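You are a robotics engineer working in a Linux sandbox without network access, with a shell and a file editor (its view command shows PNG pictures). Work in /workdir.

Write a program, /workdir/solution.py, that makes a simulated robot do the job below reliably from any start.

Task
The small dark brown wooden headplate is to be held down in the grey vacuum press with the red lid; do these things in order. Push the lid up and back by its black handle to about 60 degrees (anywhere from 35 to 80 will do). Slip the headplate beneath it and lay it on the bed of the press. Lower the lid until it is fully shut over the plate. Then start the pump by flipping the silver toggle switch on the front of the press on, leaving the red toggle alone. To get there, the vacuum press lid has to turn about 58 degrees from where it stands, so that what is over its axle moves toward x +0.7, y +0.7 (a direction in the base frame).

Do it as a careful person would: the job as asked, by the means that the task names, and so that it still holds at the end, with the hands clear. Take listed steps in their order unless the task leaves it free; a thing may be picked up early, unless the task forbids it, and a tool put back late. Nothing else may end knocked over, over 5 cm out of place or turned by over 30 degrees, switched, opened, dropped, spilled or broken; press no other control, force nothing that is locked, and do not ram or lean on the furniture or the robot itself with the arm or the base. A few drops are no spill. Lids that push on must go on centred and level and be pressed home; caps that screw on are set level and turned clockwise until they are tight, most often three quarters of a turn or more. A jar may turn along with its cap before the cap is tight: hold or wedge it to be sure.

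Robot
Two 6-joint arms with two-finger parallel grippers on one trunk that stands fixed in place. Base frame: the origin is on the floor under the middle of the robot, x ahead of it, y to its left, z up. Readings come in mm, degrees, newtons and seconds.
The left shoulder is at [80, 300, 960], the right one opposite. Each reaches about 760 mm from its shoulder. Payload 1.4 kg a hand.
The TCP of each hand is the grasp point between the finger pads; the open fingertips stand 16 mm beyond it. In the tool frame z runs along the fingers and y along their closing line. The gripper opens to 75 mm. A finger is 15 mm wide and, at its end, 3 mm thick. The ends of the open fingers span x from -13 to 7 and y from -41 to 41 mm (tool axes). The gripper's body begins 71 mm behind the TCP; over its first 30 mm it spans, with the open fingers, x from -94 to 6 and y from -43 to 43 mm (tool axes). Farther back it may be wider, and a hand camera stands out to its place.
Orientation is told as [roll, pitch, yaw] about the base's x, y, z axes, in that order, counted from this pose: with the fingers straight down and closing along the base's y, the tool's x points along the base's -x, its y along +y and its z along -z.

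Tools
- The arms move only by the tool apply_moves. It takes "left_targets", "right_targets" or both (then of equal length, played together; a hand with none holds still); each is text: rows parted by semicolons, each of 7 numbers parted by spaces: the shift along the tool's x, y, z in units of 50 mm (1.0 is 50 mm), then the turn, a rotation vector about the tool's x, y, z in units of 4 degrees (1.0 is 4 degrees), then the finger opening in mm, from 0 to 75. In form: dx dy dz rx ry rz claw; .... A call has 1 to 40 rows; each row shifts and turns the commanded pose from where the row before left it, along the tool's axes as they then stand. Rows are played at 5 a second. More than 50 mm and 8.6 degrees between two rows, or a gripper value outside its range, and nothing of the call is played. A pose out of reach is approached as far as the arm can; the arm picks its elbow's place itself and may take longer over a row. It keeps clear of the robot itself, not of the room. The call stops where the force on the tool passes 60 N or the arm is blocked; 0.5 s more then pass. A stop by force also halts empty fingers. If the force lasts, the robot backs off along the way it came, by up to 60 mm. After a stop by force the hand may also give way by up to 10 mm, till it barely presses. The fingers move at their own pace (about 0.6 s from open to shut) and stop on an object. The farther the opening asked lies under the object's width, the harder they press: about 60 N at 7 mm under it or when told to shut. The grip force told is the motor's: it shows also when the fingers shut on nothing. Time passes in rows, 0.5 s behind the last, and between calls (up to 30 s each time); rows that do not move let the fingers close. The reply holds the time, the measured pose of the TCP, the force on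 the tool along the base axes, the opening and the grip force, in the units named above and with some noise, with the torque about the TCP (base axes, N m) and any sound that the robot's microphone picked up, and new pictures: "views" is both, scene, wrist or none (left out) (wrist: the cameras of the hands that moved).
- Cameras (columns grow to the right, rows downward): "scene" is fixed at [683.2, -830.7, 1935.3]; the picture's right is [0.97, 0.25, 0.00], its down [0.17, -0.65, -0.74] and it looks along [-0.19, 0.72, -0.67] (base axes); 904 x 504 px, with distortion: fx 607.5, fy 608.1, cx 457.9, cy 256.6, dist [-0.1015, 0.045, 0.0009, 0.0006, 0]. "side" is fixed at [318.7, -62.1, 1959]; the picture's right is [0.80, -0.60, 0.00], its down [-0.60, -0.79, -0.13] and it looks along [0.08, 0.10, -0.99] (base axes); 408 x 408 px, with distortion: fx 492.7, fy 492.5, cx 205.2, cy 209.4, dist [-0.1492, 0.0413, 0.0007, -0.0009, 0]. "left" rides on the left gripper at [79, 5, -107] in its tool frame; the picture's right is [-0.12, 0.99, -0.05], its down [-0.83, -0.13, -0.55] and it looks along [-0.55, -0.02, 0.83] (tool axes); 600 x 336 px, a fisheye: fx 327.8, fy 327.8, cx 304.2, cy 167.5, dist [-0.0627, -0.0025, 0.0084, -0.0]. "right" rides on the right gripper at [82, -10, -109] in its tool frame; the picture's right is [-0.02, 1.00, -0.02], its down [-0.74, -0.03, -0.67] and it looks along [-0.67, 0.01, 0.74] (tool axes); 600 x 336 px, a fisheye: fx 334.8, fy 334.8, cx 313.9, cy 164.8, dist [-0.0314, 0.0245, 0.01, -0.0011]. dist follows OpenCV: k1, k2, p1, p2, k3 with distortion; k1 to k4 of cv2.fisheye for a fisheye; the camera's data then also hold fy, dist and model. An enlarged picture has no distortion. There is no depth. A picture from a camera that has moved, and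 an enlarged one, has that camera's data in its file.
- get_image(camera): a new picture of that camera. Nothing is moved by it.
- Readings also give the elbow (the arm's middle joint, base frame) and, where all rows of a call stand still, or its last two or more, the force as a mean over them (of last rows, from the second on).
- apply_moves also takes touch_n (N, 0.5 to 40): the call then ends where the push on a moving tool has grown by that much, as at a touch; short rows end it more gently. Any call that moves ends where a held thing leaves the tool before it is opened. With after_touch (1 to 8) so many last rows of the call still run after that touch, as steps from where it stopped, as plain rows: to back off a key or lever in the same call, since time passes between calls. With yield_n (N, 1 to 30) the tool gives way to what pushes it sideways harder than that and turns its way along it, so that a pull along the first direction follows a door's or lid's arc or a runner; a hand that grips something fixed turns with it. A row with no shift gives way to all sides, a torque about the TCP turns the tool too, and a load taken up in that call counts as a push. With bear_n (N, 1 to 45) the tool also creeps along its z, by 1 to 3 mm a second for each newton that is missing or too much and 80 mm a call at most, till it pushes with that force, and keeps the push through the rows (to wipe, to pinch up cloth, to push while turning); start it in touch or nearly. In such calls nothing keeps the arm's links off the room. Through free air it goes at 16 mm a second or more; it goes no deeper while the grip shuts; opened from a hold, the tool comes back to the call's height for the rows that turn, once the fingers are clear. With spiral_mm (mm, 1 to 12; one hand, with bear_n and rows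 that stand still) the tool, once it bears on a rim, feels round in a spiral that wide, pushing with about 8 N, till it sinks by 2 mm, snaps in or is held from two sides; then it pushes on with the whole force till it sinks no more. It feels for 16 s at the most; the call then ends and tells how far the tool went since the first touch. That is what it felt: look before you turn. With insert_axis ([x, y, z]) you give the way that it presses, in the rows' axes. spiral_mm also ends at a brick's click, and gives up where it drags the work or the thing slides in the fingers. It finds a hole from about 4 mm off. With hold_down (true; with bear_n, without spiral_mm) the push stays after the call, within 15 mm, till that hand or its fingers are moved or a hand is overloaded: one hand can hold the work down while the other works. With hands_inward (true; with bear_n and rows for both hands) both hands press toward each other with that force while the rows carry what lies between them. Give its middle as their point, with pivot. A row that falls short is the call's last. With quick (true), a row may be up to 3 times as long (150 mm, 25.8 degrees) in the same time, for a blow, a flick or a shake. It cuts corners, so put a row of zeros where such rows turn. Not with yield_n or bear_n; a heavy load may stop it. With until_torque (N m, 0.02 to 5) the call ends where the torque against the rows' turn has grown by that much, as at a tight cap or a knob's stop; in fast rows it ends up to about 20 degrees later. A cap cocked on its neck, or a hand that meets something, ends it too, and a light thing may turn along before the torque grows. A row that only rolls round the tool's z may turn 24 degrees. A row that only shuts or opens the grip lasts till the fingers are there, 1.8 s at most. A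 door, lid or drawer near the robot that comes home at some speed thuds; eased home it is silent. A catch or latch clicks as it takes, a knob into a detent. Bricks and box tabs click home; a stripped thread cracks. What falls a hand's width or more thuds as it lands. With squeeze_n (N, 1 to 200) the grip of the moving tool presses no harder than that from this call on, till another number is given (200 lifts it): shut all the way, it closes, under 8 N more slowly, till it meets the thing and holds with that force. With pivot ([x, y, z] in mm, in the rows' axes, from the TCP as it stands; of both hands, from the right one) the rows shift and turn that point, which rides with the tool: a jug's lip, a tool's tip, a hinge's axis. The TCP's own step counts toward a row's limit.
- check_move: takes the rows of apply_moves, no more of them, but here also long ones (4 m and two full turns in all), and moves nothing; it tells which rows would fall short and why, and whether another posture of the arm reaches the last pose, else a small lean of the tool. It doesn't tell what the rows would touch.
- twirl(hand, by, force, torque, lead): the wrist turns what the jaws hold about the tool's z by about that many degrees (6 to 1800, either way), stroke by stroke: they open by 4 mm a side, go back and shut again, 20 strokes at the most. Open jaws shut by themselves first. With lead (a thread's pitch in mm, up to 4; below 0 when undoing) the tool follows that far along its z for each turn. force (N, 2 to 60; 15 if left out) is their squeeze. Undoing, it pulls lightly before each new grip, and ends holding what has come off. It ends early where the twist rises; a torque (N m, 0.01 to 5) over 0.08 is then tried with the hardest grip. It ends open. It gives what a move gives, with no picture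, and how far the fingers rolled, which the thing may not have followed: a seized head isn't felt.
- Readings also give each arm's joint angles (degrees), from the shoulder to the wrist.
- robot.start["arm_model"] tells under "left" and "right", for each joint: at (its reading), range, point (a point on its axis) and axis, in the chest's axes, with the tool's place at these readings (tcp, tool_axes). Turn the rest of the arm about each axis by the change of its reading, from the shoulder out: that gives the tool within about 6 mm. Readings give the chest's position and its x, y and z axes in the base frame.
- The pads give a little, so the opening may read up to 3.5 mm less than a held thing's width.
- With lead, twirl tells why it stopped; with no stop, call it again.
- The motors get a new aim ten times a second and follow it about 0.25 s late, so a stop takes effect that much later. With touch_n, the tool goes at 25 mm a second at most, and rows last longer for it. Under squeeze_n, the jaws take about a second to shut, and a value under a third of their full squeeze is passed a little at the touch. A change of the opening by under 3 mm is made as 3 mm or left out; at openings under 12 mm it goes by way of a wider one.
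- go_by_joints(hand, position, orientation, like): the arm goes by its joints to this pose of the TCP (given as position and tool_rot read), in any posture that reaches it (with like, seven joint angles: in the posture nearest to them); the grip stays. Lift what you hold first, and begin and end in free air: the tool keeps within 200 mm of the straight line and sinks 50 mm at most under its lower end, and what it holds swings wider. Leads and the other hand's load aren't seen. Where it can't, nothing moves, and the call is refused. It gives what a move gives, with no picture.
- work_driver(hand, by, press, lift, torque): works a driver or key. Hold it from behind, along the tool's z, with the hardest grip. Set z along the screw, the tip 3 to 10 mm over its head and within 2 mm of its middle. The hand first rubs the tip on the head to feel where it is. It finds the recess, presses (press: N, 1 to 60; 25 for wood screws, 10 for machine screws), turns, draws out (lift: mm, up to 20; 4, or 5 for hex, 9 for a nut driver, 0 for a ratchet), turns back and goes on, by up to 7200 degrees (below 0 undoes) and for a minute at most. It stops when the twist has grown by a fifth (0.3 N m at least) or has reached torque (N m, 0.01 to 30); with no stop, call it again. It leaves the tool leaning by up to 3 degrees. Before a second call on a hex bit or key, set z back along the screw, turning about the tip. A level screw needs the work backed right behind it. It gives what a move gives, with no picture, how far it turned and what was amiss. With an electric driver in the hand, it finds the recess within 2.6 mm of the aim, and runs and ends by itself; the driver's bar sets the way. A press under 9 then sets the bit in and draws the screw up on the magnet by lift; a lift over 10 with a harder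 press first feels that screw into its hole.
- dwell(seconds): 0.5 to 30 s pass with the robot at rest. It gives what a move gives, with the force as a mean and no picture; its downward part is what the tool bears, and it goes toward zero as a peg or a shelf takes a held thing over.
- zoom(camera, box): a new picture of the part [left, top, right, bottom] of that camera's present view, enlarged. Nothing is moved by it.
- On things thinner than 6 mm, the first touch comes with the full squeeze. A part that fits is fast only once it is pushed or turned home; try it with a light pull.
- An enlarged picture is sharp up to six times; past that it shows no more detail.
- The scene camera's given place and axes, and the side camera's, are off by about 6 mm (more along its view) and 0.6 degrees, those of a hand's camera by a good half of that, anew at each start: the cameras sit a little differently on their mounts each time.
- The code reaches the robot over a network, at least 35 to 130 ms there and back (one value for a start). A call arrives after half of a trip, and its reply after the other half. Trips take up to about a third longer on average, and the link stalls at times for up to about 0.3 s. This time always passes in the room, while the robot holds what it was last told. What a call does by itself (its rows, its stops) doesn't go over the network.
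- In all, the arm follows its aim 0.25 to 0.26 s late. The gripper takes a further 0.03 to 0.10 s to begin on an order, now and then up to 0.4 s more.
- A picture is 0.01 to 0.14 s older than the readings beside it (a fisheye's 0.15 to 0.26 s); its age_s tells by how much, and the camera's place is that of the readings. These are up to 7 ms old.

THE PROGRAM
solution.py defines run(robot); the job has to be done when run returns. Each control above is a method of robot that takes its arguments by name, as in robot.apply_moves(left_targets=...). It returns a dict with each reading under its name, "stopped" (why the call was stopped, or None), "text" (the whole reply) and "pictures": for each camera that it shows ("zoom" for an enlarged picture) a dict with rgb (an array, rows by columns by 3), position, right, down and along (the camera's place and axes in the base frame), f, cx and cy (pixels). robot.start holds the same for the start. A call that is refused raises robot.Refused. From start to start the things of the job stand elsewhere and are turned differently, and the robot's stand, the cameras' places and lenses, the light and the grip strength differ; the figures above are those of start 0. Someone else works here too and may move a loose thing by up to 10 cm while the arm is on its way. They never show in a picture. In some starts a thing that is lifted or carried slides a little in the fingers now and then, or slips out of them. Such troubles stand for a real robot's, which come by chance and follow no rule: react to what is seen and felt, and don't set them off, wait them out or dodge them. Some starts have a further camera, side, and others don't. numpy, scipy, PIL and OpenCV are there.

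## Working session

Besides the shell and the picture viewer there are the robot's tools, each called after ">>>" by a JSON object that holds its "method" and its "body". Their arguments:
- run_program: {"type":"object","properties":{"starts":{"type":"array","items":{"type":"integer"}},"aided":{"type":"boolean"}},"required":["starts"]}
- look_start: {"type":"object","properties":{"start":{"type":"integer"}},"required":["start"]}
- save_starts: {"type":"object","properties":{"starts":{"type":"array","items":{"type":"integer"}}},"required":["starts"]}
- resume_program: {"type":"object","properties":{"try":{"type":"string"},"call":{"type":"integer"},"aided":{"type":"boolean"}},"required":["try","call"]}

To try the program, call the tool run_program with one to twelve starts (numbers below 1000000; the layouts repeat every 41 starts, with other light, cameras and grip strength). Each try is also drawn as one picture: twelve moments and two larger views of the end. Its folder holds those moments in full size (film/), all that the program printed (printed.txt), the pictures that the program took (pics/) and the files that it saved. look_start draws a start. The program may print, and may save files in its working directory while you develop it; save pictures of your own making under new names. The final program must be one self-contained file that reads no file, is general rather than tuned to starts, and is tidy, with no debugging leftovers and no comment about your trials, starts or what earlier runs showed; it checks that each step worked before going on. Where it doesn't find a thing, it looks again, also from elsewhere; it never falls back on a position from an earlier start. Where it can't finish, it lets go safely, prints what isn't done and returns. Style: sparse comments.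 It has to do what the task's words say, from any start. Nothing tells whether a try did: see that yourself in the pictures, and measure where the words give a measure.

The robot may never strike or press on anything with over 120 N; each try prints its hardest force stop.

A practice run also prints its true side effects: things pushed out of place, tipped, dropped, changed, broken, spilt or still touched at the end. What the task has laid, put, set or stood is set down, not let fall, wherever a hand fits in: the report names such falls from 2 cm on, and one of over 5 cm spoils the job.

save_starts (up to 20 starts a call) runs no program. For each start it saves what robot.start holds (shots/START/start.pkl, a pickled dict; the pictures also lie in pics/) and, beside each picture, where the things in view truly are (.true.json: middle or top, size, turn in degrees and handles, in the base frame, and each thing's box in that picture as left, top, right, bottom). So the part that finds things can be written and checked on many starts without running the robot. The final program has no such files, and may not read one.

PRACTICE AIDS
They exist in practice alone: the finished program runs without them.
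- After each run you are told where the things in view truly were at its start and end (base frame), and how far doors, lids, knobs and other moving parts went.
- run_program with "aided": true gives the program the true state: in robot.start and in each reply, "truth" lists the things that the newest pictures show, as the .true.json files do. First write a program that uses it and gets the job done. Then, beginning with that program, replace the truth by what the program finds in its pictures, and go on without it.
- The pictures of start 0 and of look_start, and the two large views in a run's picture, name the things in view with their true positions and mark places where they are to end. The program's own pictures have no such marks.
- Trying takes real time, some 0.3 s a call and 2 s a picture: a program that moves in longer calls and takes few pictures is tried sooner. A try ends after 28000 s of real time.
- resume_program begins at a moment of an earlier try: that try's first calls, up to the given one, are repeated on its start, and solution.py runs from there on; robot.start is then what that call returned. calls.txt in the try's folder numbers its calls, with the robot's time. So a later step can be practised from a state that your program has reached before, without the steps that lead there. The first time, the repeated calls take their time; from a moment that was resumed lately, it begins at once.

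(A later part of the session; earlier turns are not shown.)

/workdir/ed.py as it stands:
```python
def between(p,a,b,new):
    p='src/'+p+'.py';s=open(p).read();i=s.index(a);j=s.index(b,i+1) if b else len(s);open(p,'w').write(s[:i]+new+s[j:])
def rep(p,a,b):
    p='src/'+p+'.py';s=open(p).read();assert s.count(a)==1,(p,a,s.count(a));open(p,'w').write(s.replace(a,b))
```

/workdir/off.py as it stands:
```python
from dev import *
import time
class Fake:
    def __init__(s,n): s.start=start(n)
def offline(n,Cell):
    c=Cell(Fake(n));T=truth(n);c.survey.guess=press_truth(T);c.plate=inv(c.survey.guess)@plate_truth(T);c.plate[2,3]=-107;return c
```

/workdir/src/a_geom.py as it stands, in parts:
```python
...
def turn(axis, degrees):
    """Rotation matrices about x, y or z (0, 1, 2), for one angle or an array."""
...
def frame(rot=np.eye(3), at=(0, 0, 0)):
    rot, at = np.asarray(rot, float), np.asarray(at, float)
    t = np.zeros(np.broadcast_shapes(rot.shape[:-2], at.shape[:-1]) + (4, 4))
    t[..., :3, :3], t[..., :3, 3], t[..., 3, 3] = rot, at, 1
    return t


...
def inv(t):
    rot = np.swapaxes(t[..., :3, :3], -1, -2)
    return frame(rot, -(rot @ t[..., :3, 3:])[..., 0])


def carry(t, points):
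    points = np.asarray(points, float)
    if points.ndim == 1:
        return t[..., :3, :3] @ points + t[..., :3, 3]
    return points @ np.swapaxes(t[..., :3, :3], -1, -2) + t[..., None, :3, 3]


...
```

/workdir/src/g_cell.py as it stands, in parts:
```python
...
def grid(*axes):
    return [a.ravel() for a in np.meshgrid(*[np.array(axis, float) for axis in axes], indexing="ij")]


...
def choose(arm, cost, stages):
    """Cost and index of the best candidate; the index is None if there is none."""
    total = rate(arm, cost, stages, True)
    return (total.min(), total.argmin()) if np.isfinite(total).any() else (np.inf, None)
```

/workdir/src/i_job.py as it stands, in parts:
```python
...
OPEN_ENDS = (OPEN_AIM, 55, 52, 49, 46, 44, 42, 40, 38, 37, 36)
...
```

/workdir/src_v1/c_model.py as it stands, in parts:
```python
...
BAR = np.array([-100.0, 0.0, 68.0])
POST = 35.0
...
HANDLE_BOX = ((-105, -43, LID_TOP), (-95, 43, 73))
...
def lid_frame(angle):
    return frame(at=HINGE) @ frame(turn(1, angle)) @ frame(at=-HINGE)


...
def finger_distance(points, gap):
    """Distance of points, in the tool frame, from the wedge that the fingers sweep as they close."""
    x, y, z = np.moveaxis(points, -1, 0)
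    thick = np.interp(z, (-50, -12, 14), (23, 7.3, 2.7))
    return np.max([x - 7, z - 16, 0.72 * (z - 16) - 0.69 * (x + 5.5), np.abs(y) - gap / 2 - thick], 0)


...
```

>>> {"method": "run_program", "body": {"starts": [12,2,3,5,1,7], "aided": true}}

```text
start 12: the program ran to its end; ended at 270 s after 189 calls; force stops 0; side effects: none; picture: runs/012_start12/film.png
truly, at the start (base frame, mm): vacuum press lid middle [609.0, -380.0, 1011.0], turned to -0.0 degrees (shut 0.0, open 95.0); walnut headplate middle [611.0, -99.0, 873.0], turned -178.0 degrees; vacuum press bed top [610.0, -380.0, 980.0], turned -95.0 degrees; vacuum press pump switch middle [475.0, -237.0, 911.0], turned to -0.0 degrees (shut 0.0, open 50.0); vacuum press vent valve middle [468.0, -317.0, 911.0], turned to -0.0 degrees (shut 0.0, open 50.0)
truly, at the end (base frame, mm): vacuum press lid middle [609.0, -380.0, 1011.0], turned to 0.0 degrees (shut 0.0, open 95.0); walnut headplate middle [599.0, -381.0, 987.0], turned 176.0 degrees; vacuum press bed top [610.0, -380.0, 980.0], turned -95.0 degrees; vacuum press pump switch middle [475.0, -237.0, 926.0], turned to 50.0 degrees (shut 0.0, open 50.0); vacuum press vent valve middle [468.0, -317.0, 911.0], turned to -0.0 degrees (shut 0.0, open 50.0)
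truly, parts that move: vacuum press lid turns from 0 (shut) to 95 (open) degrees: -0 at the start, -0 to 58 on the way, 0 at the end; vacuum press pump switch turns from 0 (shut) to 50 (open) degrees: -0 at the start, -0 to 50 on the way, 50 at the end; vacuum press vent valve turns from 0 (shut) to 50 (open) degrees: -0 at the start, -0 to -0 on the way, -0 at the end; vacuum press diaphragm slides from 0 (shut) to 20 (open) mm: -0 at the start, -0 to -0 on the way, -0 at the end
Done: the headplate is in the shut press and the pump is on.

start 2: the program ran to its end; ended at 402 s after 270 calls; force stops 0; side effects: none; picture: runs/012_start2/film.png
truly, at the start (base frame, mm): vacuum press lid middle [595.0, -138.0, 998.0], turned to -0.0 degrees (shut 0.0, open 95.0); walnut headplate middle [453.0, 121.0, 860.0], turned 134.0 degrees; vacuum press bed top [596.0, -138.0, 967.0], turned -84.0 degrees; vacuum press pump switch middle [436.0, -24.0, 898.0], turned to -0.0 degrees (shut 0.0, open 50.0); vacuum press vent valve middle [444.0, -104.0, 898.0], turned to -0.0 degrees (shut 0.0, open 50.0); vacuum press diaphragm middle [596.0, -138.0, 992.0], slid to -0.0 (shut 0.0, open 20.0)
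truly, at the end (base frame, mm): vacuum press lid middle [595.0, -138.0, 998.0], turned to 0.0 degrees (shut 0.0, open 95.0); walnut headplate middle [581.0, -88.0, 974.0], turned 166.0 degrees; vacuum press bed top [596.0, -138.0, 967.0], turned -84.0 degrees; vacuum press pump switch middle [436.0, -24.0, 912.0], turned to 50.0 degrees (shut 0.0, open 50.0); vacuum press vent valve middle [444.0, -104.0, 898.0], turned to -0.0 degrees (shut 0.0, open 50.0); vacuum press diaphragm middle [596.0, -138.0, 983.0], slid to 8.8 (shut 0.0, open 20.0)
truly, parts that move: vacuum press lid turns from 0 (shut) to 95 (open) degrees: -0 at the start, -0 to 57.6 on the way, 0 at the end; vacuum press pump switch turns from 0 (shut) to 50 (open) degrees: -0 at the start, -0 to 50 on the way, 50 at the end; vacuum press vent valve turns from 0 (shut) to 50 (open) degrees: -0 at the start, -0 to -0 on the way, -0 at the end; vacuum press diaphragm slides from 0 (shut) to 20 (open) mm: -0 at the start, -0 to 8.8 on the way, 8.8 at the end
Trying again: the headplate slipped.
Trying again: the headplate slipped out of the fingers.
Trying again: the headplate slipped.
Trying again: the headplate slipped out of the fingers.
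Trying again: the right hand slipped off.
Done: the headplate is in the shut press and the pump is on.

start 3: the program ran to its end; ended at 162 s after 104 calls; force stops 0; side effects: headplate is still touched; picture: runs/012_start3/film.png
truly, at the start (base frame, mm): vacuum press lid middle [655.0, 324.0, 997.0], turned to -0.0 degrees (shut 0.0, open 95.0); walnut headplate middle [476.0, 532.0, 859.0], turned 12.0 degrees; vacuum press bed top [656.0, 325.0, 966.0], turned -38.0 degrees; vacuum press pump switch middle [462.0, 289.0, 896.0], turned to -0.0 degrees (shut 0.0, open 50.0); vacuum press vent valve middle [525.0, 240.0, 896.0], turned to -0.0 degrees (shut 0.0, open 50.0); vacuum press diaphragm middle [656.0, 325.0, 990.0], slid to -0.0 (shut 0.0, open 20.0)
truly, at the end (base frame, mm): vacuum press lid middle [693.0, 373.0, 1102.0], turned to 58.3 degrees (shut 0.0, open 95.0); walnut headplate middle [273.0, 300.0, 1056.0], turned 1.0 degrees; vacuum press bed top [656.0, 325.0, 966.0], turned -38.0 degrees; vacuum press pump switch middle [462.0, 289.0, 896.0], turned to -0.0 degrees (shut 0.0, open 50.0); vacuum press vent valve middle [525.0, 240.0, 896.0], turned to -0.0 degrees (shut 0.0, open 50.0)
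truly, parts that move: vacuum press lid turns from 0 (shut) to 95 (open) degrees: -0 at the start, -0 to 58.4 on the way, 58.3 at the end; vacuum press pump switch turns from 0 (shut) to 50 (open) degrees: -0 at the start, -0 to -0 on the way, -0 at the end; vacuum press vent valve turns from 0 (shut) to 50 (open) degrees: -0 at the start, -0 to -0 on the way, -0 at the end; vacuum press diaphragm slides from 0 (shut) to 20 (open) mm: -0 at the start, -0 to -0 on the way, -0 at the end
Trying again: no clear way for the left arm.
Trying again: no clear way for the left arm.
Trying again: no clear way for the left arm.
Trying again: no clear way for the left arm.
Trying again: no clear way for the left arm.
Trying again: no clear way for the left arm.
Trying again: no clear way for the left arm.
Trying again: no clear way for the left arm.
Trying again: no clear way for the left arm.
Trying again: no clear way for the left arm.
Trying again: no clear way for the left arm.
Trying again: no clear way for the left arm.
Trying again: no clear way for the left arm.
Trying again: no clear way for the left arm.
Not done: the headplate is not on the bed.

start 5: the program ran to its end; ended at 278 s after 169 calls; force stops 0; side effects: none; picture: runs/012_start5/film.png
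truly, at the start (base frame, mm): vacuum press lid middle [382.0, 661.0, 1003.0], turned to -0.0 degrees (shut 0.0, open 95.0); walnut headplate middle [86.0, 705.0, 865.0], turned -51.0 degrees; vacuum press bed top [382.0, 663.0, 972.0], turned 0.0 degrees; vacuum press pump switch middle [251.0, 515.0, 903.0], turned to -0.0 degrees (shut 0.0, open 50.0); vacuum press vent valve middle [331.0, 515.0, 903.0], turned to -0.0 degrees (shut 0.0, open 50.0)
truly, at the end (base frame, mm): vacuum press lid middle [382.0, 661.0, 1003.0], turned to 0.0 degrees (shut 0.0, open 95.0); walnut headplate middle [384.0, 641.0, 979.0], turned -89.0 degrees; vacuum press bed top [382.0, 663.0, 972.0], turned 0.0 degrees; vacuum press pump switch middle [251.0, 515.0, 918.0], turned to 50.0 degrees (shut 0.0, open 50.0); vacuum press vent valve middle [331.0, 515.0, 903.0], turned to -0.0 degrees (shut 0.0, open 50.0)
truly, parts that move: vacuum press lid turns from 0 (shut) to 95 (open) degrees: -0 at the start, -0 to 57.5 on the way, 0 at the end; vacuum press pump switch turns from 0 (shut) to 50 (open) degrees: -0 at the start, -0 to 50 on the way, 50 at the end; vacuum press vent valve turns from 0 (shut) to 50 (open) degrees: -0 at the start, -0 to -0 on the way, -0 at the end; vacuum press diaphragm slides from 0 (shut) to 20 (open) mm: -0 at the start, -0 to -0 on the way, -0 at the end
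Done: the headplate is in the shut press and the pump is on.

start 1: the program ran to its end; ended at 393 s after 303 calls; force stops 0; side effects: none; picture: runs/012_start1/film.png
truly, at the start (base frame, mm): vacuum press lid middle [697.0, 204.0, 998.0], turned to -0.0 degrees (shut 0.0, open 95.0); walnut headplate middle [538.0, 396.0, 860.0], turned 56.0 degrees; vacuum press bed top [698.0, 205.0, 967.0], turned -47.0 degrees; vacuum press pump switch middle [501.0, 199.0, 898.0], turned to -0.0 degrees (shut 0.0, open 50.0); vacuum press vent valve middle [556.0, 141.0, 898.0], turned to -0.0 degrees (shut 0.0, open 50.0); vacuum press diaphragm middle [698.0, 205.0, 991.0], slid to -0.0 (shut 0.0, open 20.0)
truly, at the end (base frame, mm): vacuum press lid middle [697.0, 204.0, 998.0], turned to 0.0 degrees (shut 0.0, open 95.0); walnut headplate middle [678.0, 211.0, 974.0], turned 33.0 degrees; vacuum press bed top [698.0, 205.0, 967.0], turned -47.0 degrees; vacuum press pump switch middle [501.0, 199.0, 912.0], turned to 50.0 degrees (shut 0.0, open 50.0); vacuum press vent valve middle [556.0, 141.0, 898.0], turned to -0.0 degrees (shut 0.0, open 50.0)
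truly, parts that move: vacuum press lid turns from 0 (shut) to 95 (open) degrees: -0 at the start, -0 to 54.8 on the way, 0 at the end; vacuum press pump switch turns from 0 (shut) to 50 (open) degrees: -0 at the start, -0 to 50 on the way, 50 at the end; vacuum press vent valve turns from 0 (shut) to 50 (open) degrees: -0 at the start, -0 to -0 on the way, -0 at the end; vacuum press diaphragm slides from 0 (shut) to 20 (open) mm: -0 at the start, -0 to 8.5 on the way, 8.5 at the end
Trying again: the fingertips missed the handle.
Done: the headplate is in the shut press and the pump is on.

start 7: the program ran to its end; ended at 287 s after 186 calls; force stops 0; side effects: none; picture: runs/012_start7/film.png
truly, at the start (base frame, mm): vacuum press lid middle [655.0, -132.0, 996.0], turned to -0.0 degrees (shut 0.0, open 95.0); walnut headplate middle [551.0, 184.0, 858.0], turned -146.0 degrees; vacuum press bed top [657.0, -132.0, 965.0], turned -87.0 degrees; vacuum press pump switch middle [502.0, -11.0, 896.0], turned to -0.0 degrees (shut 0.0, open 50.0); vacuum press vent valve middle [507.0, -91.0, 896.0], turned to -0.0 degrees (shut 0.0, open 50.0); vacuum press diaphragm middle [657.0, -132.0, 990.0], slid to -0.0 (shut 0.0, open 20.0)
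truly, at the end (base frame, mm): vacuum press lid middle [655.0, -132.0, 996.0], turned to 0.0 degrees (shut 0.0, open 95.0); walnut headplate middle [659.0, -130.0, 972.0], turned -176.0 degrees; vacuum press bed top [657.0, -132.0, 965.0], turned -87.0 degrees; vacuum press pump switch middle [502.0, -11.0, 911.0], turned to 50.0 degrees (shut 0.0, open 50.0); vacuum press vent valve middle [507.0, -91.0, 896.0], turned to -0.0 degrees (shut 0.0, open 50.0)
truly, parts that move: vacuum press lid turns from 0 (shut) to 95 (open) degrees: -0 at the start, -0 to 55.8 on the way, 0 at the end; vacuum press pump switch turns from 0 (shut) to 50 (open) degrees: -0 at the start, -0 to 50 on the way, 50 at the end; vacuum press vent valve turns from 0 (shut) to 50 (open) degrees: -0 at the start, -0 to -0 on the way, -0 at the end; vacuum press diaphragm slides from 0 (shut) to 20 (open) mm: -0 at the start, -0 to 8.5 on the way, 8.5 at the end
Trying again: the right hand slipped off.
Done: the headplate is in the shut press and the pump is on.
```

```bash
cd /workdir; grep -c thud runs/012_*/dbg.txt; grep -H "TEXT" runs/012_*/dbg.txt | cut -c1-130 | sed 's/runs.012_//; s/dbg.txt//'; echo; ./lg 012 2 0 400 | grep -v "look s" | awk '/LOAD_PLATE/{f=1} /SHUT_LID/{f=0} f' | grep -v "settle\|look" | sed 's/lid 57.. sw -0//' | cut -c1-150
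```

```text
runs/012_start1/dbg.txt:0
runs/012_start12/dbg.txt:0
runs/012_start2/dbg.txt:1
runs/012_start3/dbg.txt:0
runs/012_start5/dbg.txt:0
runs/012_start7/dbg.txt:0
start1/:295 372.6    TEXT ['heard: click']
start12/:180 249.9    TEXT ['heard: click']
start2/: 92 151.1    TEXT ['stopped in row 5 (left hand): the held thing left the tool; the commanded pose is now 
start2/:112 184.1    TEXT ['stopped in row 5 (left hand): the held thing left the tool; the commanded pose is now 
start2/:232 345.7    TEXT ['heard: thud']
start2/:261 382.6    TEXT ['heard: click']
start5/:161 262.5    TEXT ['heard: click']
start7/:177 262.7    TEXT ['heard: click']

 65 94.4 LOAD_PLATE cpu 10 [ pl [-116.9 271.6 -107.] 128]
 67 105.3 travel right [-344.6 -124.3 112.1] [1. -31. 105. 74. 0. 2.] [ pl [-116.9 271.6 -107.] 128]
 68 105.3 plate True (([-116.3, 272.7, -107.]), 128.1) [ pl [-116.9 271.6 -107.] 128]
 68 105.3 plan (6.6, 'left', ([22.6, -0. , 11.3]), ([-0.8, 0. , -0.6]), None, (False,))
 69 113.2 travel left [-259.1 225. 134.7] [-32. -2. 86. 62. 18. -23.] [ pl [-116.9 271.6 -107.] 128]
 72 118.2 travel left [-150.2 187.5 117.] [-35. 10. 78. 51. 17. 56.] [ pl [-116.9 271.6 -107.] 128]
 74 119.2 LOAD_PLATE cpu 14 [ pl [-116.9 271.6 -107.] 128]
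 75 126.1 travel left [-284.7 470.7 112.1] [-0. -29. 105. 74. 0. 0.] [ pl [-116.9 271.6 -107.] 128]
 76 126.1 plate True (([-116.2, 272.7, -107.]), 128.2) [ pl [-116.9 271.6 -107.] 128]
 76 126.1 plan (6.8, 'left', ([22.6, -0. , 11.3]), ([-0.8, 0. , -0.6]), None, (False,))
 77 135.5 travel left [-131.6 294.2 -52.2] [-16. 1. 134. -7. 23. 17.] [ pl [-116.9 271.6 -107.] 128]
 81 138.0 plate None (([-115.7, 272.3, -107.]), 128.3) [ pl [-116.9 271.6 -107.] 128]
 85 141.7 plate None (([-115.5, 272. , -107.]), 128.2) [ pl [-116.9 271.6 -107.] 128]
 88 146.5 grip (0,) 59.3
 91 148.9 load [0.9 -0. -0. 0.1 -0. 0.] [-122.8 275.7 -77.6] [ pl [-124.7 274.4 -78.] 128]
 92 151.1 TEXT ['stopped in row 5 (left hand): the held thing left the tool; ']
 92 151.1 BACK_OFF cpu 19 [ pl [-117.3 287.7 -107.] 139]
 92 151.1 LOAD_PLATE cpu 19 [ pl [-117.3 287.7 -107.] 139]
 94 152.2 BACK_OFF cpu 19 [ pl [-117.3 287.7 -107.] 139]
 94 152.2 LOAD_PLATE cpu 19 [ pl [-117.3 287.7 -107.] 139]
 95 158.6 travel left [-291.6 474. 110.9] [-0. -30. 106. 74. 0. 0.] [ pl [-117.3 287.7 -107.] 139]
 96 158.6 plate True (([-116.2, 288.4, -107.]), 138.9) [ pl [-117.3 287.7 -107.] 139]
 96 158.6 plan (7.1, 'left', ([22.6, -0. , 11.3]), ([-0.8, 0. , -0.6]), None, (False,))
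 97 167.8 travel left [-130.8 307.6 -44.1] [-18. -2. 137. -11. 13. 9.] [ pl [-117.3 287.7 -107.] 139]
 98 169.1 grip (75.0,) 74.6
101 170.9 plate None (([-116.2, 288.4, -107.]), 139.2) [ pl [-117.3 287.7 -107.] 139]
105 174.9 plate None (([-116.3, 288.1, -107.]), 139.2) [ pl [-117.3 287.7 -107.] 139]
108 179.3 grip (0,) 59.3
111 181.7 load [0.9 0. 0.1 0.2 -0.3 0.1] [-123.3 290.9 -77.7] [ pl [-125.2 289.5 -78.] 140]
112 184.1 TEXT ['stopped in row 5 (left hand): the held thing left the tool; ']
112 184.1 BACK_OFF cpu 23 [ pl [-120.8 293.1 -107.] 129]
112 184.1 LOAD_PLATE cpu 23 [ pl [-120.8 293.1 -107.] 129]
114 185.1 BACK_OFF cpu 23 [ pl [-120.8 293.1 -107.] 129]
114 185.1 LOAD_PLATE cpu 23 [ pl [-120.8 293.1 -107.] 129]
115 191.6 travel left [-292.3 474.1 112.] [-0. -30. 106. 74. 0. 0.] [ pl [-120.8 293.1 -107.] 129]
116 191.6 plate True (([-119.3, 293.9, -107.]), 128.8) [ pl [-120.8 293.1 -107.] 129]
116 191.6 plan (7.1, 'left', ([22.6, -0. , 11.3]), ([-0.8, 0. , -0.6]), None, (False,))
117 200.7 travel left [-131.2 317.4 -46.] [-12. -0. 135. -7. 26. 19.] [ pl [-120.8 293.1 -107.] 129]
118 202.1 grip (75.0,) 74.9
121 203.9 plate None (([-119.5, 294.1, -107.]), 129.0) [ pl [-120.8 293.1 -107.] 129]
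124 206.9 plate None (([-118.9, 294.3, -107.]), 129.4) [ pl [-120.8 293.1 -107.] 129]
127 211.4 grip (0,) 59.3
130 213.8 load [1. -0.1 0.1 -0.1 -0.2 -0.2] [-125.2 296.9 -76.7] [ pl [-126.6 295.7 -77.] 129]
132 228.4 travel left [-35.5 60. 75.] [-43. 51. 32. 43. -24. -17.] [ pl [-17.5 51.5 59.] 159]
134 229.4 load [0. 0. 0. 0. 0. 0.] [-15.7 53.3 63.6] [ pl [-17.5 51.5 59.] 159]
143 238.2 push [-0. -0. -2.] at [-30.2 58.8 22.5] off [1.2 -2.1 6.6] F [3.6 -5.4 4.1] 59.3 [ pl [-10.7 49.8 8.] 160]
144 239.4 push [0. 0. 0.] at [-30.1 59.7 22.9] off [0.1 0.9 0.4] F [-8.7 9.3 -5.5] 59.3 [ pl [-10.6 50.8 8.] 160]
145 240.5 grip (75.0,) 74.9
146 241.9 LOAD_PLATE cpu 28 [ pl [-10.6 50.8 7.] 160]
148 254.8 travel left [-289.9 476.2 116.1] [-0. -29. 104. 75. -1. 0.] [ pl [-10.6 50.8 7.] 160]
149 254.8 plate True (([-10.1, 51.6, 7.]), 159.9) [ pl [-10.6 50.8 7.] 160]
```

```bash
cd /workdir && for s in 2 7; do ./lg 012 $s 0 400 | grep -v "look s" | sed 's/ pl \[.*//' | grep -B12 -A4 "BACK_OFF" | awk '/push|BACK|stroke/' | tail -32 | head -22 | cut -c1-130; echo; done; ./lg 012 3 90 12 | cut -c1-170
```

```text
 92 151.1 BACK_OFF cpu 19 [lid 57.6 sw -0
 94 152.2 BACK_OFF cpu 19 [lid 57.6 sw -0
112 184.1 BACK_OFF cpu 23 [lid 57.6 sw -0
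114 185.1 BACK_OFF cpu 23 [lid 57.6 sw -0
174 284.6 push [1.3 0. -1.5] at [20.1 -8.8 245.9] off [0.9 -0.4 -0.5] F [3.6 0.2 8.] 5.8 [lid 57.6 sw -0
175 285.7 push [1.4 0. -3.2] at [19. -8.6 243.4] off [2.4 0.1 -3.5] F [-7.4 -1.4 -3.6] 5.8 [lid 57.6 sw -0
176 286.9 push [1.3 0. -3.2] at [18.3 -9.2 243.] off [5. -0.5 -2.6] F [3.4 1.5 7.4] 6.0 [lid 57.6 sw -0
177 287.6 push [0.6 0. -3.5] at [14.7 -9.1 237.] off [0.6 -0.3 -8.9] F [3.7 1.5 8.3] 5.5 [lid 57.4 sw -0
178 289.4 push [1.3 0. -3.3] at [2.3 -8.5 229.] off [2.7 0.2 -10.2] F [5.6 1.9 8.3] 5.5 [lid 54.1 sw -0
179 290.9 push [2. 0. -2.9] at [-11.8 -10.1 214.] off [4.8 -1.3 -15.9] F [6.3 1.2 7.7] 5.5 [lid 48.7 sw -0
179 290.9 BACK_OFF cpu 31 [lid 48.7 sw -0
180 291.7 push [0. 0. 0.] at [-11.2 -9.2 213.6] off [0.6 0.8 -0.4] F [-9.7 -1.7 -8.6] 5.5 [lid 48.7 sw -0
183 292.8 stroke right [48.5 0. 36. 5. 90.] [0. 0. 26. 5. 90.] 1.6
257 379.4 push [-0.6 0. 4.1] at [-161. 128.3 -77.9] off [0.3 0.2 -1.6] F [-2.1 -0.9 -3.3] 0.0 [lid -0.0 sw 6
258 380.1 push [-0.6 0. 4.3] at [-160.8 128.1 -77.6] off [0.6 -0.1 -2.5] F [0.4 1.1 -5.7] 0.0 [lid -0.0 sw 6
259 380.9 push [-0.8 0. 5.5] at [-161.4 128.4 -76.2] off [0.1 0.3 -1.1] F [-1.5 -0.6 -5.5] 0.0 [lid -0.0 sw 8
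260 381.6 push [-0.8 0. 5.8] at [-162.3 128.3 -73.] off [-0.6 0.1 -0.1] F [-0.2 2.3 -7.7] 0.0 [lid -0.0 sw 15
261 382.6 push [-0.8 0. 5.7] at [-162.4 128.8 -58.4] off [0.3 0.7 7.9] F [-0.6 1.2 -4.8] 0.0 [lid 0.0 sw 50
262 383.6 push [0. 0. 0.] at [-162.7 128.6 -59.8] off [-0.3 -0.2 -1.4] F [-0.7 -0.3 -1.9] 0.0 [lid 0.0 sw 50
268 391.7 BACK_OFF cpu 37 [lid 0.0 sw 50

137 209.8 push [-0.5 0. -4.1] at [7.4 -22.6 239.5] off [3. -0.4 -0.9] F [2.5 -0. 5.4] 6.7 [lid 55.1 sw -0
138 210.8 push [-1.4 0. -4.6] at [2.9 -22.6 237.5] off [-0.8 -0.5 -2.5] F [-10.9 -3.2 -0.4] 6.7 [lid 53.9 sw -0
139 212.6 push [-0.7 0. -4.4] at [-4.3 -22.5 234.3] off [2.8 -0.3 -0.4] F [6.9 0. 10.8] 6.7 [lid 51.8 sw -0
140 214.4 push [-0.8 0. -4.7] at [-17.2 -22.5 227.1] off [1.7 -0.3 -0.7] F [1.2 0.5 8.2] 6.7 [lid 48.1 sw -0
141 215.8 push [-0.6 0. -4.8] at [-31. -22.6 217.7] off [0. -0.4 -2.1] F [-7.6 -1.9 0.8] 6.7 [lid 43.9 sw -0
142 217.5 push [-0.1 0. -4.7] at [-44.5 -22.8 207.7] off [-0.1 -0.6 -1.7] F [-0.9 -0.4 7.4] 6.7 [lid 39.5 sw -0
143 218.9 push [0.3 0. -4.6] at [-57.9 -22.8 195.6] off [-1. -0.6 -2.3] F [-0.6 0.8 8.] 6.5 [lid 34.8 sw -0
144 220.3 push [0.9 0. -4.4] at [-71.8 -23.2 181.] off [-2.8 -1. -3.8] F [-2.4 -0.2 6.8] 6.5 [lid 29.7 sw -0
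145 221.8 push [1.5 0. -4.] at [-86.2 -23.7 161.6] off [-4.8 -1.6 -7.1] F [-3.8 -1.6 6.2] 6.3 [lid 23.3 sw -0
146 223.2 push [2.2 0. -3.3] at [-104.3 -24.5 129.8] off [-10.2 -2.4 -18.] F [-4.1 0.4 5.7] 6.1 [lid 13.7 sw -0
147 224.8 push [3.2 0. -1.5] at [-115.8 -23.8 86.8] off [-7.2 -1.6 -26.6] F [0.5 0.2 1.8] 6.3 [lid -0.0 sw -0
148 226.9 push [3.7 0. 1.] at [-98.6 -20. 98.1] off [17.4 2.1 15.2] F [2.9 0.7 2.4] 6.3 [lid -0.0 sw -0
148 226.9 BACK_OFF cpu 16 [lid -0.0 sw -0
149 227.7 push [0. 0. 0.] at [-97.7 -17.8 99.3] off [0.9 2.2 1.2] F [-0.7 -0.8 1.3] 6.3 [lid -0.0 sw -0
173 259.0 push [-0.6 0. 3.9] at [-161.1 125.9 -81.9] off [-0.3 -2.3 -2.3] F [1.5 1.2 -4.8] 0.0 [lid -0.0 sw 1
174 259.9 push [-0.7 0. 5.] at [-162. 126.6 -81.1] off [-1. -1.5 -2.6] F [5.8 4.6 -9.9] 0.0 [lid -0.0 sw 2
175 260.7 push [-0.9 0. 6.2] at [-161.9 125.8 -80.3] off [-0.9 -2.3 -1.9] F [3.6 5.4 -8.2] 0.0 [lid -0.0 sw 3
176 261.7 push [-1.1 0. 7.5] at [-163.3 125.3 -76.7] off [-2.1 -2.8 0.6] F [0.2 0.6 -7.7] 0.0 [lid -0.0 sw 11
177 262.7 push [-1.1 0. 7.4] at [-163.8 126.4 -59.1] off [-1.4 -1.8 9.4] F [0.8 1.8 -5.8] 0.0 [lid -0.0 sw 50
178 263.9 push [0. 0. 0.] at [-164.2 125.8 -60.8] off [-0.3 -0.6 -1.7] F [0.7 2.7 0.7] 0.0 [lid 0.0 sw 50
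184 271.9 BACK_OFF cpu 20 [lid 0.0 sw 50

 90 134.9 load [-0. -0. -0. 0. -0. -0.] [44.6 272.4 -80.5] [lid 58.3 sw -0 pl [44.1 270.3 -82.] -40]
 90 134.9 BACK_OFF cpu 22 [lid 58.3 sw -0 pl [44.1 270.3 -82.] -40]
 90 134.9 LOAD_PLATE cpu 22 [lid 58.3 sw -0 pl [44.1 270.3 -82.] -40]
 92 137.6 load [0. 0. -0. 0. -0. 0.] [44.5 272.4 -80.5] [lid 58.3 sw -0 pl [44.1 270.3 -82.] -40]
 92 137.6 BACK_OFF cpu 24 [lid 58.3 sw -0 pl [44.1 270.3 -82.] -40]
 92 137.6 LOAD_PLATE cpu 24 [lid 58.3 sw -0 pl [44.1 270.3 -82.] -40]
 94 140.1 load [-0.1 0. -0. 0. -0. 0.] [44.6 272.3 -80.5] [lid 58.3 sw -0 pl [44.1 270.3 -82.] -40]
 94 140.1 BACK_OFF cpu 25 [lid 58.3 sw -0 pl [44.1 270.3 -82.] -40]
 94 140.1 LOAD_PLATE cpu 25 [lid 58.3 sw -0 pl [44.1 270.3 -82.] -40]
 96 142.7 load [0. -0. 2.2 0.1 1.9 -0.] [44.6 272.3 -78.3] [lid 58.3 sw -0 pl [44.1 270.3 -82.] -40]
 96 142.7 BACK_OFF cpu 26 [lid 58.3 sw -0 pl [44.1 270.3 -82.] -40]
 96 142.7 LOAD_PLATE cpu 26 [lid 58.3 sw -0 pl [44.1 270.3 -82.] -40]
```

```bash
cd /workdir && ./lg 012 2 185 60 | grep -v "look s" | sed 's/ sw .*//' | grep "push\|TEXT\|settle" | head -36 | cut -c1-110; ./lg 012 3 60 40 | grep "plan\|travel" | cut -c1-150; cat t20.py
```

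```text
185 295.9 settle [-35.1 -5.1 252.7] miss [-0.9 -1.1 -0.8 0. -0.2 0.3]
193 302.0 settle [-23.7 -3.8 243.5] miss [-0.2 -0.9 -0.6 0. -0. 0.1]
200 307.0 settle [-16.9 -3.1 239.5] miss [0.1 -0.6 -0.4 0.2 -0.2 -0.]
203 309.7 settle [-23. -3.8 243.9] miss [-0.5 1. -0.2 -0. 0.1 0.2]
207 312.5 settle [-16.9 -3.1 239.5] miss [0.6 0.4 -0.5 -0.3 0.1 0.]
211 316.2 settle [-22.9 -3.8 243.9] miss [-1.2 -0.3 -1.1 -0.2 -0.2 -0.]
216 320.4 settle [-16.9 -3.1 239.5] miss [-0.5 -0.6 0.9 0.5 -0.1 0.]
218 322.3 push [1.4 0. -1.5] at [-11.3 -3.7 232.8] off [0.9 -1.2 -1.6] F [2.4 -0.2 6.2] 5.5 [lid 48.6
219 324.0 push [1.9 0. -3.] at [-11.3 -3.3 231.3] off [2.9 -0.8 -0.9] F [-2.7 -0. 2.3] 5.8 [lid 48.6
220 325.0 push [1.3 0. -3.3] at [-12.5 -3.4 230.6] off [2.4 -0.9 -1.2] F [-4.6 -0.7 0.7] 5.8 [lid 48.3
221 326.1 push [1.2 0. -3.4] at [-12.6 -3. 230.7] off [3.6 -0.5 -0.3] F [1.9 0.2 6.6] 5.8 [lid 48.3
222 326.9 push [0.5 0. -3.9] at [-13.1 -2.7 230.6] off [3.1 -0.3 -0.4] F [4.7 0.2 9.9] 5.8 [lid 48.2
223 327.8 push [-0.2 0. -4.3] at [-17.8 -1.8 227.] off [-0.9 0.6 -3.6] F [-3.8 -0.5 2.2] 5.8 [lid 46.8
224 330.4 push [0.4 0. -4.1] at [-31.1 -2. 217.5] off [-1.4 0.5 -3.9] F [0.3 -0.3 7.5] 5.8 [lid 42.7
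225 332.8 push [1. 0. -3.8] at [-47.1 -2.2 204.3] off [-1.7 0.3 -4.] F [-0.4 -1.1 5.8] 5.8 [lid 37.7
226 335.1 push [1.6 0. -3.4] at [-60.5 -1.9 191.1] off [-0.5 0.6 -2.7] F [1.9 -1.5 9.3] 5.8 [lid 33.0
227 336.9 push [2. 0. -3.1] at [-72.6 -2.7 176.9] off [-0.4 -0.2 -2.6] F [-2.4 -0.3 5.9] 5.8 [lid 28.4
228 338.6 push [2.4 0. -2.7] at [-83.9 -2.7 161.6] off [-0.7 -0.2 -2.5] F [-0.9 0.3 7.8] 5.5 [lid 23.7
229 340.4 push [2.7 0. -2.3] at [-93.8 -2.4 145.2] off [-0.8 0.1 -2.7] F [-4.2 -1.7 5.9] 5.5 [lid 18.9
230 341.9 push [3. 0. -1.9] at [-103.5 -3.8 125.7] off [-1.7 -1.3 -4.5] F [-6.1 -0.9 4.3] 5.5 [lid 13.5
231 343.7 push [3.3 0. -1.3] at [-113.1 -4. 99.5] off [-3.3 -1.5 -10.2] F [-4.3 -1. 5.4] 5.5 [lid 6.5
232 345.7 TEXT ['heard: thud']
232 345.7 push [3.6 0. -0.2] at [-119.5 -3.3 74.7] off [-3.6 -0.8 -13.8] F [-6.1 -1.6 2.6] 5.3 [lid -0.0
233 347.9 push [3. 0. -3.1] at [-119.9 -4.1 71.8] off [-1.5 -1.7 -5.1] F [-11.1 -1.6 3.5] 5.5 [lid -0.0
234 348.9 push [0. 0. 0.] at [-120.2 -3. 72.9] off [-0.3 1.2 1.1] F [-7.9 -1.1 1.4] 5.5 [lid -0.0
244 367.3 settle [-195.5 128.2 -89.8] miss [1.6 1.7 -0.3 0.1 0.1 -0.8]
247 370.3 settle [-175.5 128.2 -89.8] miss [0.3 -0.9 -0.6 0.2 -0.1 0.]
250 373.4 settle [-160.5 128.2 -87.8] miss [-0.9 -0.4 -0.2 0.2 -0.2 0.8]
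252 375.1 push [0. 0. 0.] at [-159.2 128.5 -82.8] off [1.3 0.4 -1.1] F [-0.1 -0.2 -2.4] 0.0 [lid -0.0
253 376.2 push [0.1 0. -0.7] at [-160.1 128.7 -80.] off [2.1 0.5 -10.4] F [1.5 2.2 -3.6] 0.0 [lid -0.0
254 377.1 push [-0.2 0. 1.3] at [-160.3 128.7 -79.7] off [1.1 0.5 -4.6] F [-0.1 0.1 -3.6] 0.0 [lid -0.0
255 377.9 push [-0.3 0. 2.2] at [-160. 128.4 -79.3] off [1.2 0.2 -2.] F [-0.2 0.8 -4.5] 0.0 [lid -0.0
256 378.6 push [-0.4 0. 3.1] at [-160.3 128.8 -79.3] off [1. 0.6 -3.1] F [-1.7 -1.4 -4.1] 0.0 [lid -0.0
257 379.4 push [-0.6 0. 4.1] at [-161. 128.3 -77.9] off [0.3 0.2 -1.6] F [-2.1 -0.9 -3.3] 0.0 [lid -0.0
258 380.1 push [-0.6 0. 4.3] at [-160.8 128.1 -77.6] off [0.6 -0.1 -2.5] F [0.4 1.1 -5.7] 0.0 [lid -0.0
259 380.9 push [-0.8 0. 5.5] at [-161.4 128.4 -76.2] off [0.1 0.3 -1.1] F [-1.5 -0.6 -5.5] 0.0 [lid -0.0
 60 93.1 plan (2.8, 'left', ([38.6, -0. , 11.3]), ([-0.8, 0. , -0.6]), None, (False,))
 61 103.1 travel left [17. 297.1 -52.1] [37. 9. 126. -8. 20. 15.] [lid 58.3 sw -0 pl [51.7 268.7 -107.] -40]
from off import *
from i_job import *
for s in map(int,sys.argv[1:]):
    c=offline(s,Job);o=[s];t=time.time()
    k=c.best_stroke(OPEN_ENDS)
    if k:
        o+=[k.arm.hand[0],k.first.astype(int),k.last.astype(int),round(k.cost,1)];c.lid=k.last[0]
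        k=c.best_stroke([0]);o+=['|']+([k.arm.hand[0],k.first.astype(int),k.last.astype(int),round(k.cost,1)] if k else [])
    print(*o,round(time.time()-t,1))
```

```bash
cd /workdir && cat > t27.py <<'E'
import re,sys,glob,numpy as np
# tangential force and lag against lid angle
for f in sorted(glob.glob(f'runs/{sys.argv[1]}_*/dbg.txt')):
    mode=None;out={}
    for l in open(f):
        m=re.search(r'(OPEN_LID|SHUT_LID|LOAD_PLATE|START_PUMP)',l)
        if m: mode=m.group(1)
        if 'push' in l and mode in('OPEN_LID','SHUT_LID'):
            v=[np.array(x.split(),float) for x in re.findall(r'\[([-\d\. ]+)\]',l)[:3]]
            a=float(re.search(r'lid (-?[\d.]+)',l).group(1));t=np.array([np.sin(np.radians(a+10)),0,np.cos(np.radians(a+10))])
            out.setdefault(mode,[]).append('%.0f:%.1f/%.0f'%(a,v[0]@t,v[2]@t))
        if 'thud' in l: out.setdefault(mode,[]).append('THUD')
    for k in out:
        if k[:4] in sys.argv[2:]: print(f[9:-8],k[:4],*out[k])
E
python t27.py 012 OPEN SHUT
```

```text
start1 OPEN -0:0.3/-1 -0:-0.0/-4 -0:0.7/-2 -0:1.5/-3 -0:2.3/-2 0:3.2/-3 0:4.2/-3 0:5.4/-2 0:6.6/-1 1:6.6/-1 4:6.7/0 8:6.7/2 13:6.5/3 19:6.3/6 25:5.9/8 30:5.2/2 34:4.8/0 38:4.9/2 42:4.7/2 47:4.5/3 52:4.1/2 52:0.0/-1 51:0.5/1 51:-0.0/-2 51:0.6/-3 51:1.5/-2 51:2.3/-2 52:3.2/-1 52:3.4/-1 55:3.4/2 55:0.0/-1
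start1 SHUT 54:0.0/-0 53:0.6/2 53:0.0/2 53:-0.6/2 53:-1.4/1 53:-1.4/3 53:-2.4/2 53:-3.3/2 53:-3.4/2 52:-4.5/-1 50:-4.5/-1 45:-4.3/-1 40:-4.2/-3 33:-4.0/-9 26:-3.2/-13 18:-2.1/-13 12:-0.7/-7 8:-0.1/-3 4:0.3/-3 2:0.5/-2 1:0.7/-2 -0:-2.5/-5 -0:0.0/1
start12 OPEN -0:0.2/-0 -0:-0.0/-3 -0:0.7/-3 0:1.4/-3 0:2.3/-2 0:3.2/-3 0:4.2/-2 2:5.5/5 10:5.2/12 17:4.2/10 22:3.2/3 26:2.9/0 30:2.9/-1 34:2.9/-0 38:3.0/-0 42:3.0/-0 46:3.0/1 50:2.9/0 54:2.9/0 58:2.7/1 58:0.0/0
start12 SHUT 58:0.8/-1 58:0.1/2 58:-0.6/3 58:-1.3/2 57:-2.2/1 56:-2.3/1 54:-2.6/-1 50:-2.5/-1 46:-2.2/-1 41:-2.0/-3 37:-1.7/-2 32:-1.5/-3 26:-1.3/-6 20:-0.7/-7 14:-0.2/-6 8:0.4/-9 3:1.1/-5 1:1.6/-3 -0:-2.5/-7 -0:0.0/0
start2 OPEN -0:0.2/0 -0:-0.1/-4 -0:0.6/-3 -0:1.4/-2 -0:2.2/-3 0:3.1/-2 0:4.1/-2 0:5.3/-2 2:6.7/4 9:6.5/13 16:5.5/10 23:4.7/8 28:3.9/4 33:3.5/2 37:3.2/1 42:3.1/1 46:2.9/2 50:2.7/0 54:2.6/1 58:2.4/0 58:0.0/0
start2 SHUT 58:0.6/1 58:0.1/1 58:-0.0/4 57:-0.8/-3 54:-0.3/-2 49:0.2/-4 49:0.0/0 49:0.4/-0 49:0.1/2 48:-0.6/1 48:-0.8/3 48:-1.6/2 47:-2.5/-3 43:-2.2/-3 38:-1.8/-4 33:-1.4/-2 28:-1.2/-2 24:-0.9/-2 19:-0.7/-3 14:-0.5/-5 6:-0.3/-11 THUD -0:0.4/-14 -0:-2.5/-5 -0:0.0/1
start3 OPEN -0:0.2/0 -0:-0.1/-4 -0:0.7/-3 -0:1.4/-3 -0:2.3/-2 0:3.1/-3 0:4.2/-2 0:5.3/-3 0:6.6/-2 1:7.9/-0 4:8.1/5 10:7.3/9 14:6.0/-0 20:6.2/4 24:5.5/4 30:5.2/6 36:4.5/6 41:3.8/3 46:3.4/2 50:3.2/2 55:3.0/2 58:2.7/2 58:0.0/0
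start5 OPEN -0:0.2/0 -0:-0.0/-3 -0:0.7/-3 0:1.4/-3 0:2.2/-3 0:3.2/-2 0:4.1/-3 0:5.4/-3 1:6.7/0 4:6.7/5 9:6.0/4 14:5.5/4 18:4.9/2 23:4.7/3 28:4.2/3 32:3.9/2 37:3.5/0 41:3.4/2 45:3.2/0 50:3.1/1 54:2.9/-0 58:2.9/0 58:0.0/1
start5 SHUT 58:0.4/1 58:0.1/2 57:-0.6/3 56:-1.4/-1 55:-1.3/1 51:-1.5/-1 46:-1.4/-2 42:-1.1/-1 37:-0.9/-3 33:-0.6/-1 28:-0.3/-1 24:-0.2/-2 20:0.2/-0 16:0.1/-1 12:0.3/2 9:0.2/4 5:-0.2/1 3:-0.3/-0 2:-0.1/0 2:-0.2/1 1:-0.4/-1 -0:-2.5/-4 -0:0.0/0
start7 OPEN -0:0.2/0 -0:-0.0/-3 -0:0.7/-3 0:1.4/-2 0:2.2/-2 0:3.1/-3 0:4.2/-2 2:5.5/6 9:5.2/10 15:4.5/9 22:3.9/9 27:3.1/3 31:2.8/3 36:2.6/3 40:2.4/2 45:2.2/2 50:1.8/1 54:1.7/1 56:1.6/1 56:0.0/0
start7 SHUT 55:0.8/0 55:0.1/2 55:-0.6/2 55:-1.4/3 55:-2.2/2 54:-3.3/-2 52:-2.7/2 48:-3.2/1 44:-3.3/-1 40:-3.1/-1 35:-3.1/-2 30:-2.8/-5 23:-2.5/-9 14:-2.1/-21 -0:-0.9/-27 -0:1.6/18 -0:0.0/1
```

```bash
cd /workdir && python - <<'E'
from ed import *
between('h_plan','NOTCH_GAP = ','def plan_flipping','''TIP_GAP = 5.5
TIP = np.array([0.75, 0.0, 20.0])
RETREAT = np.array([0.0, 0.0, -30.0])
Stroke = collections.namedtuple("Stroke", "cost arm bite first last")


def handle_poses(setting, bite):
    """Tool poses with the handle's bar at the fingertips: bite mm deep between them or, with no bite, in the
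    notch of the nearly shut tips. A setting is the lid's angle, the place along the bar, and pitch, yaw and roll."""
    angle, along, pitch, yaw, roll = np.moveaxis(setting, -1, 0)
    rot = turn(2, yaw) @ turn(1, 90) @ turn(2, roll)
    corner = 6.25 * np.abs(rot[..., 1, 2]) + 4 * (1 - rot[..., 0, 2])
    seat = frame(rot, np.stack([bite - corner, along, 0 * along], -1) - rot @ TIP)
    return frame(turn(1, pitch), carry(lid_frame(angle), BAR)) @ seat


def handle_gap(bite):
    return TIP_GAP + 1.5 * bite


def rate_handle(cell, arm, settings, bite, opening, free):
    """Costs and stages of settings at one angle of the lid; free adds the way to and from the bar."""
    angle, along, pitch, yaw, roll = settings.T
    gap = handle_gap(bite) if free else 9
    poses = [handle_poses(settings, bite) @ frame(at=back * RETREAT) for back in ((0, 0.5, 1) if free else (0,))]
    posts = carry(lid_frame(angle[0]), [(BAR[0], y, z) for y in (-POST, POST) for z in (44, 52, 60)])
    room = finger_distance(carry(inv(np.array(poses)), posts), gap).min((0, -1)) - 3.6
    slant = np.abs(angle - pitch + (-45 if opening else 15))
    cost = (slant / 28)**2 + (yaw / 40)**2 + (along / 24)**2 + np.maximum(5 - room, 0) / 2
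    good = (room > 1) & (slant < 58 + 3 * bite) & (yaw * np.sign(roll) < 40)
    space = cell.space(arm, gap, slack=5, lid=angle[0], spare=[HANDLE_BOX])
    return np.where(good, cost, np.inf), [(space, pose, 7) for pose in poses]


def plan_stroke(cell, arm, start, end, bite):
    """The best way for an arm to swing the lid between two angles, or None."""
    opening = end > start
    tops = np.column_stack(grid([max(start, end)], range(-24, 25, 8), range(-12, 81, 3), range(-70, 71, 5), (-90, 90)))
    top_costs, top_stages = rate_handle(cell, arm, tops, bite, opening, True)
    changes = np.column_stack(grid([-abs(end - start)], [0], range(-70, 21, 5), range(-50, 51, 10), [0]))
    strokes = []
    for _ in range(3):
        top_cost, n = choose(arm, top_costs, top_stages)
        if n is None:
            break
        rated = [rate_handle(cell, arm, tops[n] + k * changes, bite, opening, k == 1) for k in (1, 0.7, 0.4, 0.2)]
        costs = np.mean([costs for costs, _ in rated], 0) + np.abs(changes[:, 3]) / 50
        cost, m = choose(arm, costs, [stage for _, stages in rated for stage in stages])
        if m is not None:
            ends = [tops[n], tops[n] + changes[m]]
            strokes.append(Stroke(top_cost + cost, arm, bite, *(ends[::-1] if opening else ends)))
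        top_costs[np.linalg.norm((tops - tops[n])[:, 2:], axis=1) < 25] = np.inf
    return min(strokes, key=lambda stroke: stroke.cost, default=None)


''')
E
cat > t20.py <<'E'
from off import *
from i_job import *
def best(c,a,ends,b):
    for e in ends:
        k=[k for k in (plan_stroke(c,arm,a,e,b) for arm in c.arms) if k]
        if k: return min(k,key=lambda k:k.cost)
for s in map(int,sys.argv[1:]):
    c=offline(s,Job);o=['%2d'%s];t=time.time()
    for b in (7,0):
      k=best(c,0,OPEN_ENDS,b);o+=['||']
      if k:
        o+=[k.arm.hand[0],k.last.astype(int)[:4],round(k.cost)]
        k=best(c,k.last[0],[0],b);o+=['|']+([k.arm.hand[0],k.first.astype(int)[1:4],round(k.cost)] if k else [])
    print(*o)
E
export OMP_NUM_THREADS=1; (python t20.py $(seq 0 14) > o1 & python t20.py $(seq 15 29) > o2; wait); cat o1 o2 | sed 's/  */ /g'
```

```text
 0 || l [ 52 8 57 -70] 19 | l [ 8 57 -70] 13 || l [ 58 16 42 -65] 17 | l [ 16 42 -65] 14
 1 || l [ 46 8 30 -45] 11 | l [ 8 30 -45] 9 || l [ 52 8 30 -55] 12 | l [ 8 30 -55] 12
 2 || r [52 0 30 10] 8 | r [ 0 30 -5] 6 || r [58 0 27 0] 7 | r [ 0 27 0] 8
 3 || l [ 52 8 36 -45] 11 | l [ 8 36 -45] 8 || l [ 58 0 30 -50] 11 | l [ 8 33 -50] 10
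 4 || || r [38 8 3 5] 9 | r [8 3 5] 11
 5 || l [ 58 0 39 -30] 9 | l [ 8 51 -50] 6 || l [ 58 0 36 -25] 6 | l [ 8 51 -50] 4
 6 || l [ 58 0 63 -70] 17 | l [ 0 66 -70] 12 || l [ 58 8 39 -60] 13 | l [ 16 63 -70] 9
 7 || r [49 -8 27 -5] 9 | r [-8 27 -5] 8 || r [55 -8 21 0] 8 | r [-8 21 0] 10
 8 || || l [ 40 16 12 -50] 14 | l [ 16 12 -50] 15
 9 || r [49 0 27 5] 8 | r [ 0 27 5] 7 || r [55 0 21 5] 7 | r [ 0 21 5] 9
10 || r [52 0 30 -5] 8 | r [ 0 30 -5] 6 || r [58 0 27 10] 7 | r [ 0 27 10] 7
11 || r [52 0 30 5] 9 | r [ 0 30 5] 8 || r [58 0 24 5] 8 | r [ 0 24 5] 9
12 || r [52 0 30 5] 8 | r [ 0 30 5] 6 || r [58 0 24 10] 7 | r [ 0 24 -10] 9
13 || r [52 -8 30 20] 9 | r [-8 30 20] 7 || r [58 0 24 0] 7 | r [ 0 24 0] 9
14 || r [49 8 27 5] 10 | r [ 8 27 5] 8 || r [55 8 21 5] 8 | r [ 8 21 5] 10
15 || l [ 58 0 51 -60] 13 | l [ 0 69 -70] 8 || l [ 58 8 36 -45] 9 | l [ 16 60 -65] 6
16 || l [ 55 8 36 -40] 10 | l [ 8 39 -45] 8 || l [ 58 8 27 -30] 8 | l [ 8 36 -45] 8
17 || r [52 0 30 5] 8 | r [ 0 30 5] 6 || r [58 0 27 10] 7 | r [ 0 27 10] 7
18 || r [52 8 30 5] 9 | r [ 8 30 5] 8 || r [58 8 24 5] 8 | r [ 8 24 5] 9
19 || l [ 52 0 45 -60] 15 | l [ 0 51 -65] 10 || l [ 58 8 30 -50] 13 | l [ 8 42 -65] 11
20 || r [42 0 21 5] 7 | r [ 0 21 5] 6 || r [ 49 0 15 -10] 7 | r [ 0 15 10] 9
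21 || r [52 0 30 5] 9 | r [ 0 30 5] 8 || r [58 0 24 5] 8 | r [ 0 24 5] 9
22 || r [52 0 30 5] 8 | r [ 0 30 5] 7 || r [ 58 0 24 -10] 8 | r [ 0 24 10] 9
23 || r [ 46 0 24 -10] 10 | r [ 0 24 -10] 8 || r [ 52 0 18 -10] 9 | r [ 0 18 -10] 10
24 || l [ 42 8 24 -45] 12 | l [ 8 24 -45] 10 || l [ 49 16 21 -50] 13 | l [ 16 21 -50] 13
25 || r [ 58 0 36 -10] 9 | r [ 0 36 -10] 7 || r [58 0 33 0] 6 | r [ 0 33 0] 5
26 || r [49 0 27 5] 8 | r [ 0 27 5] 6 || r [55 0 21 10] 7 | r [ 0 21 10] 9
27 || r [55 -8 33 -5] 10 | r [-8 33 -5] 8 || r [58 0 27 -5] 7 | r [ 0 27 -5] 7
28 || r [49 0 27 -5] 8 | r [ 0 27 -5] 6 || r [58 0 24 5] 9 | r [ 0 24 5] 11
29 || l [ 55 8 60 -70] 19 | l [ 8 60 -70] 14 || l [ 58 8 42 -65] 14 | l [ 8 51 -70] 12
```

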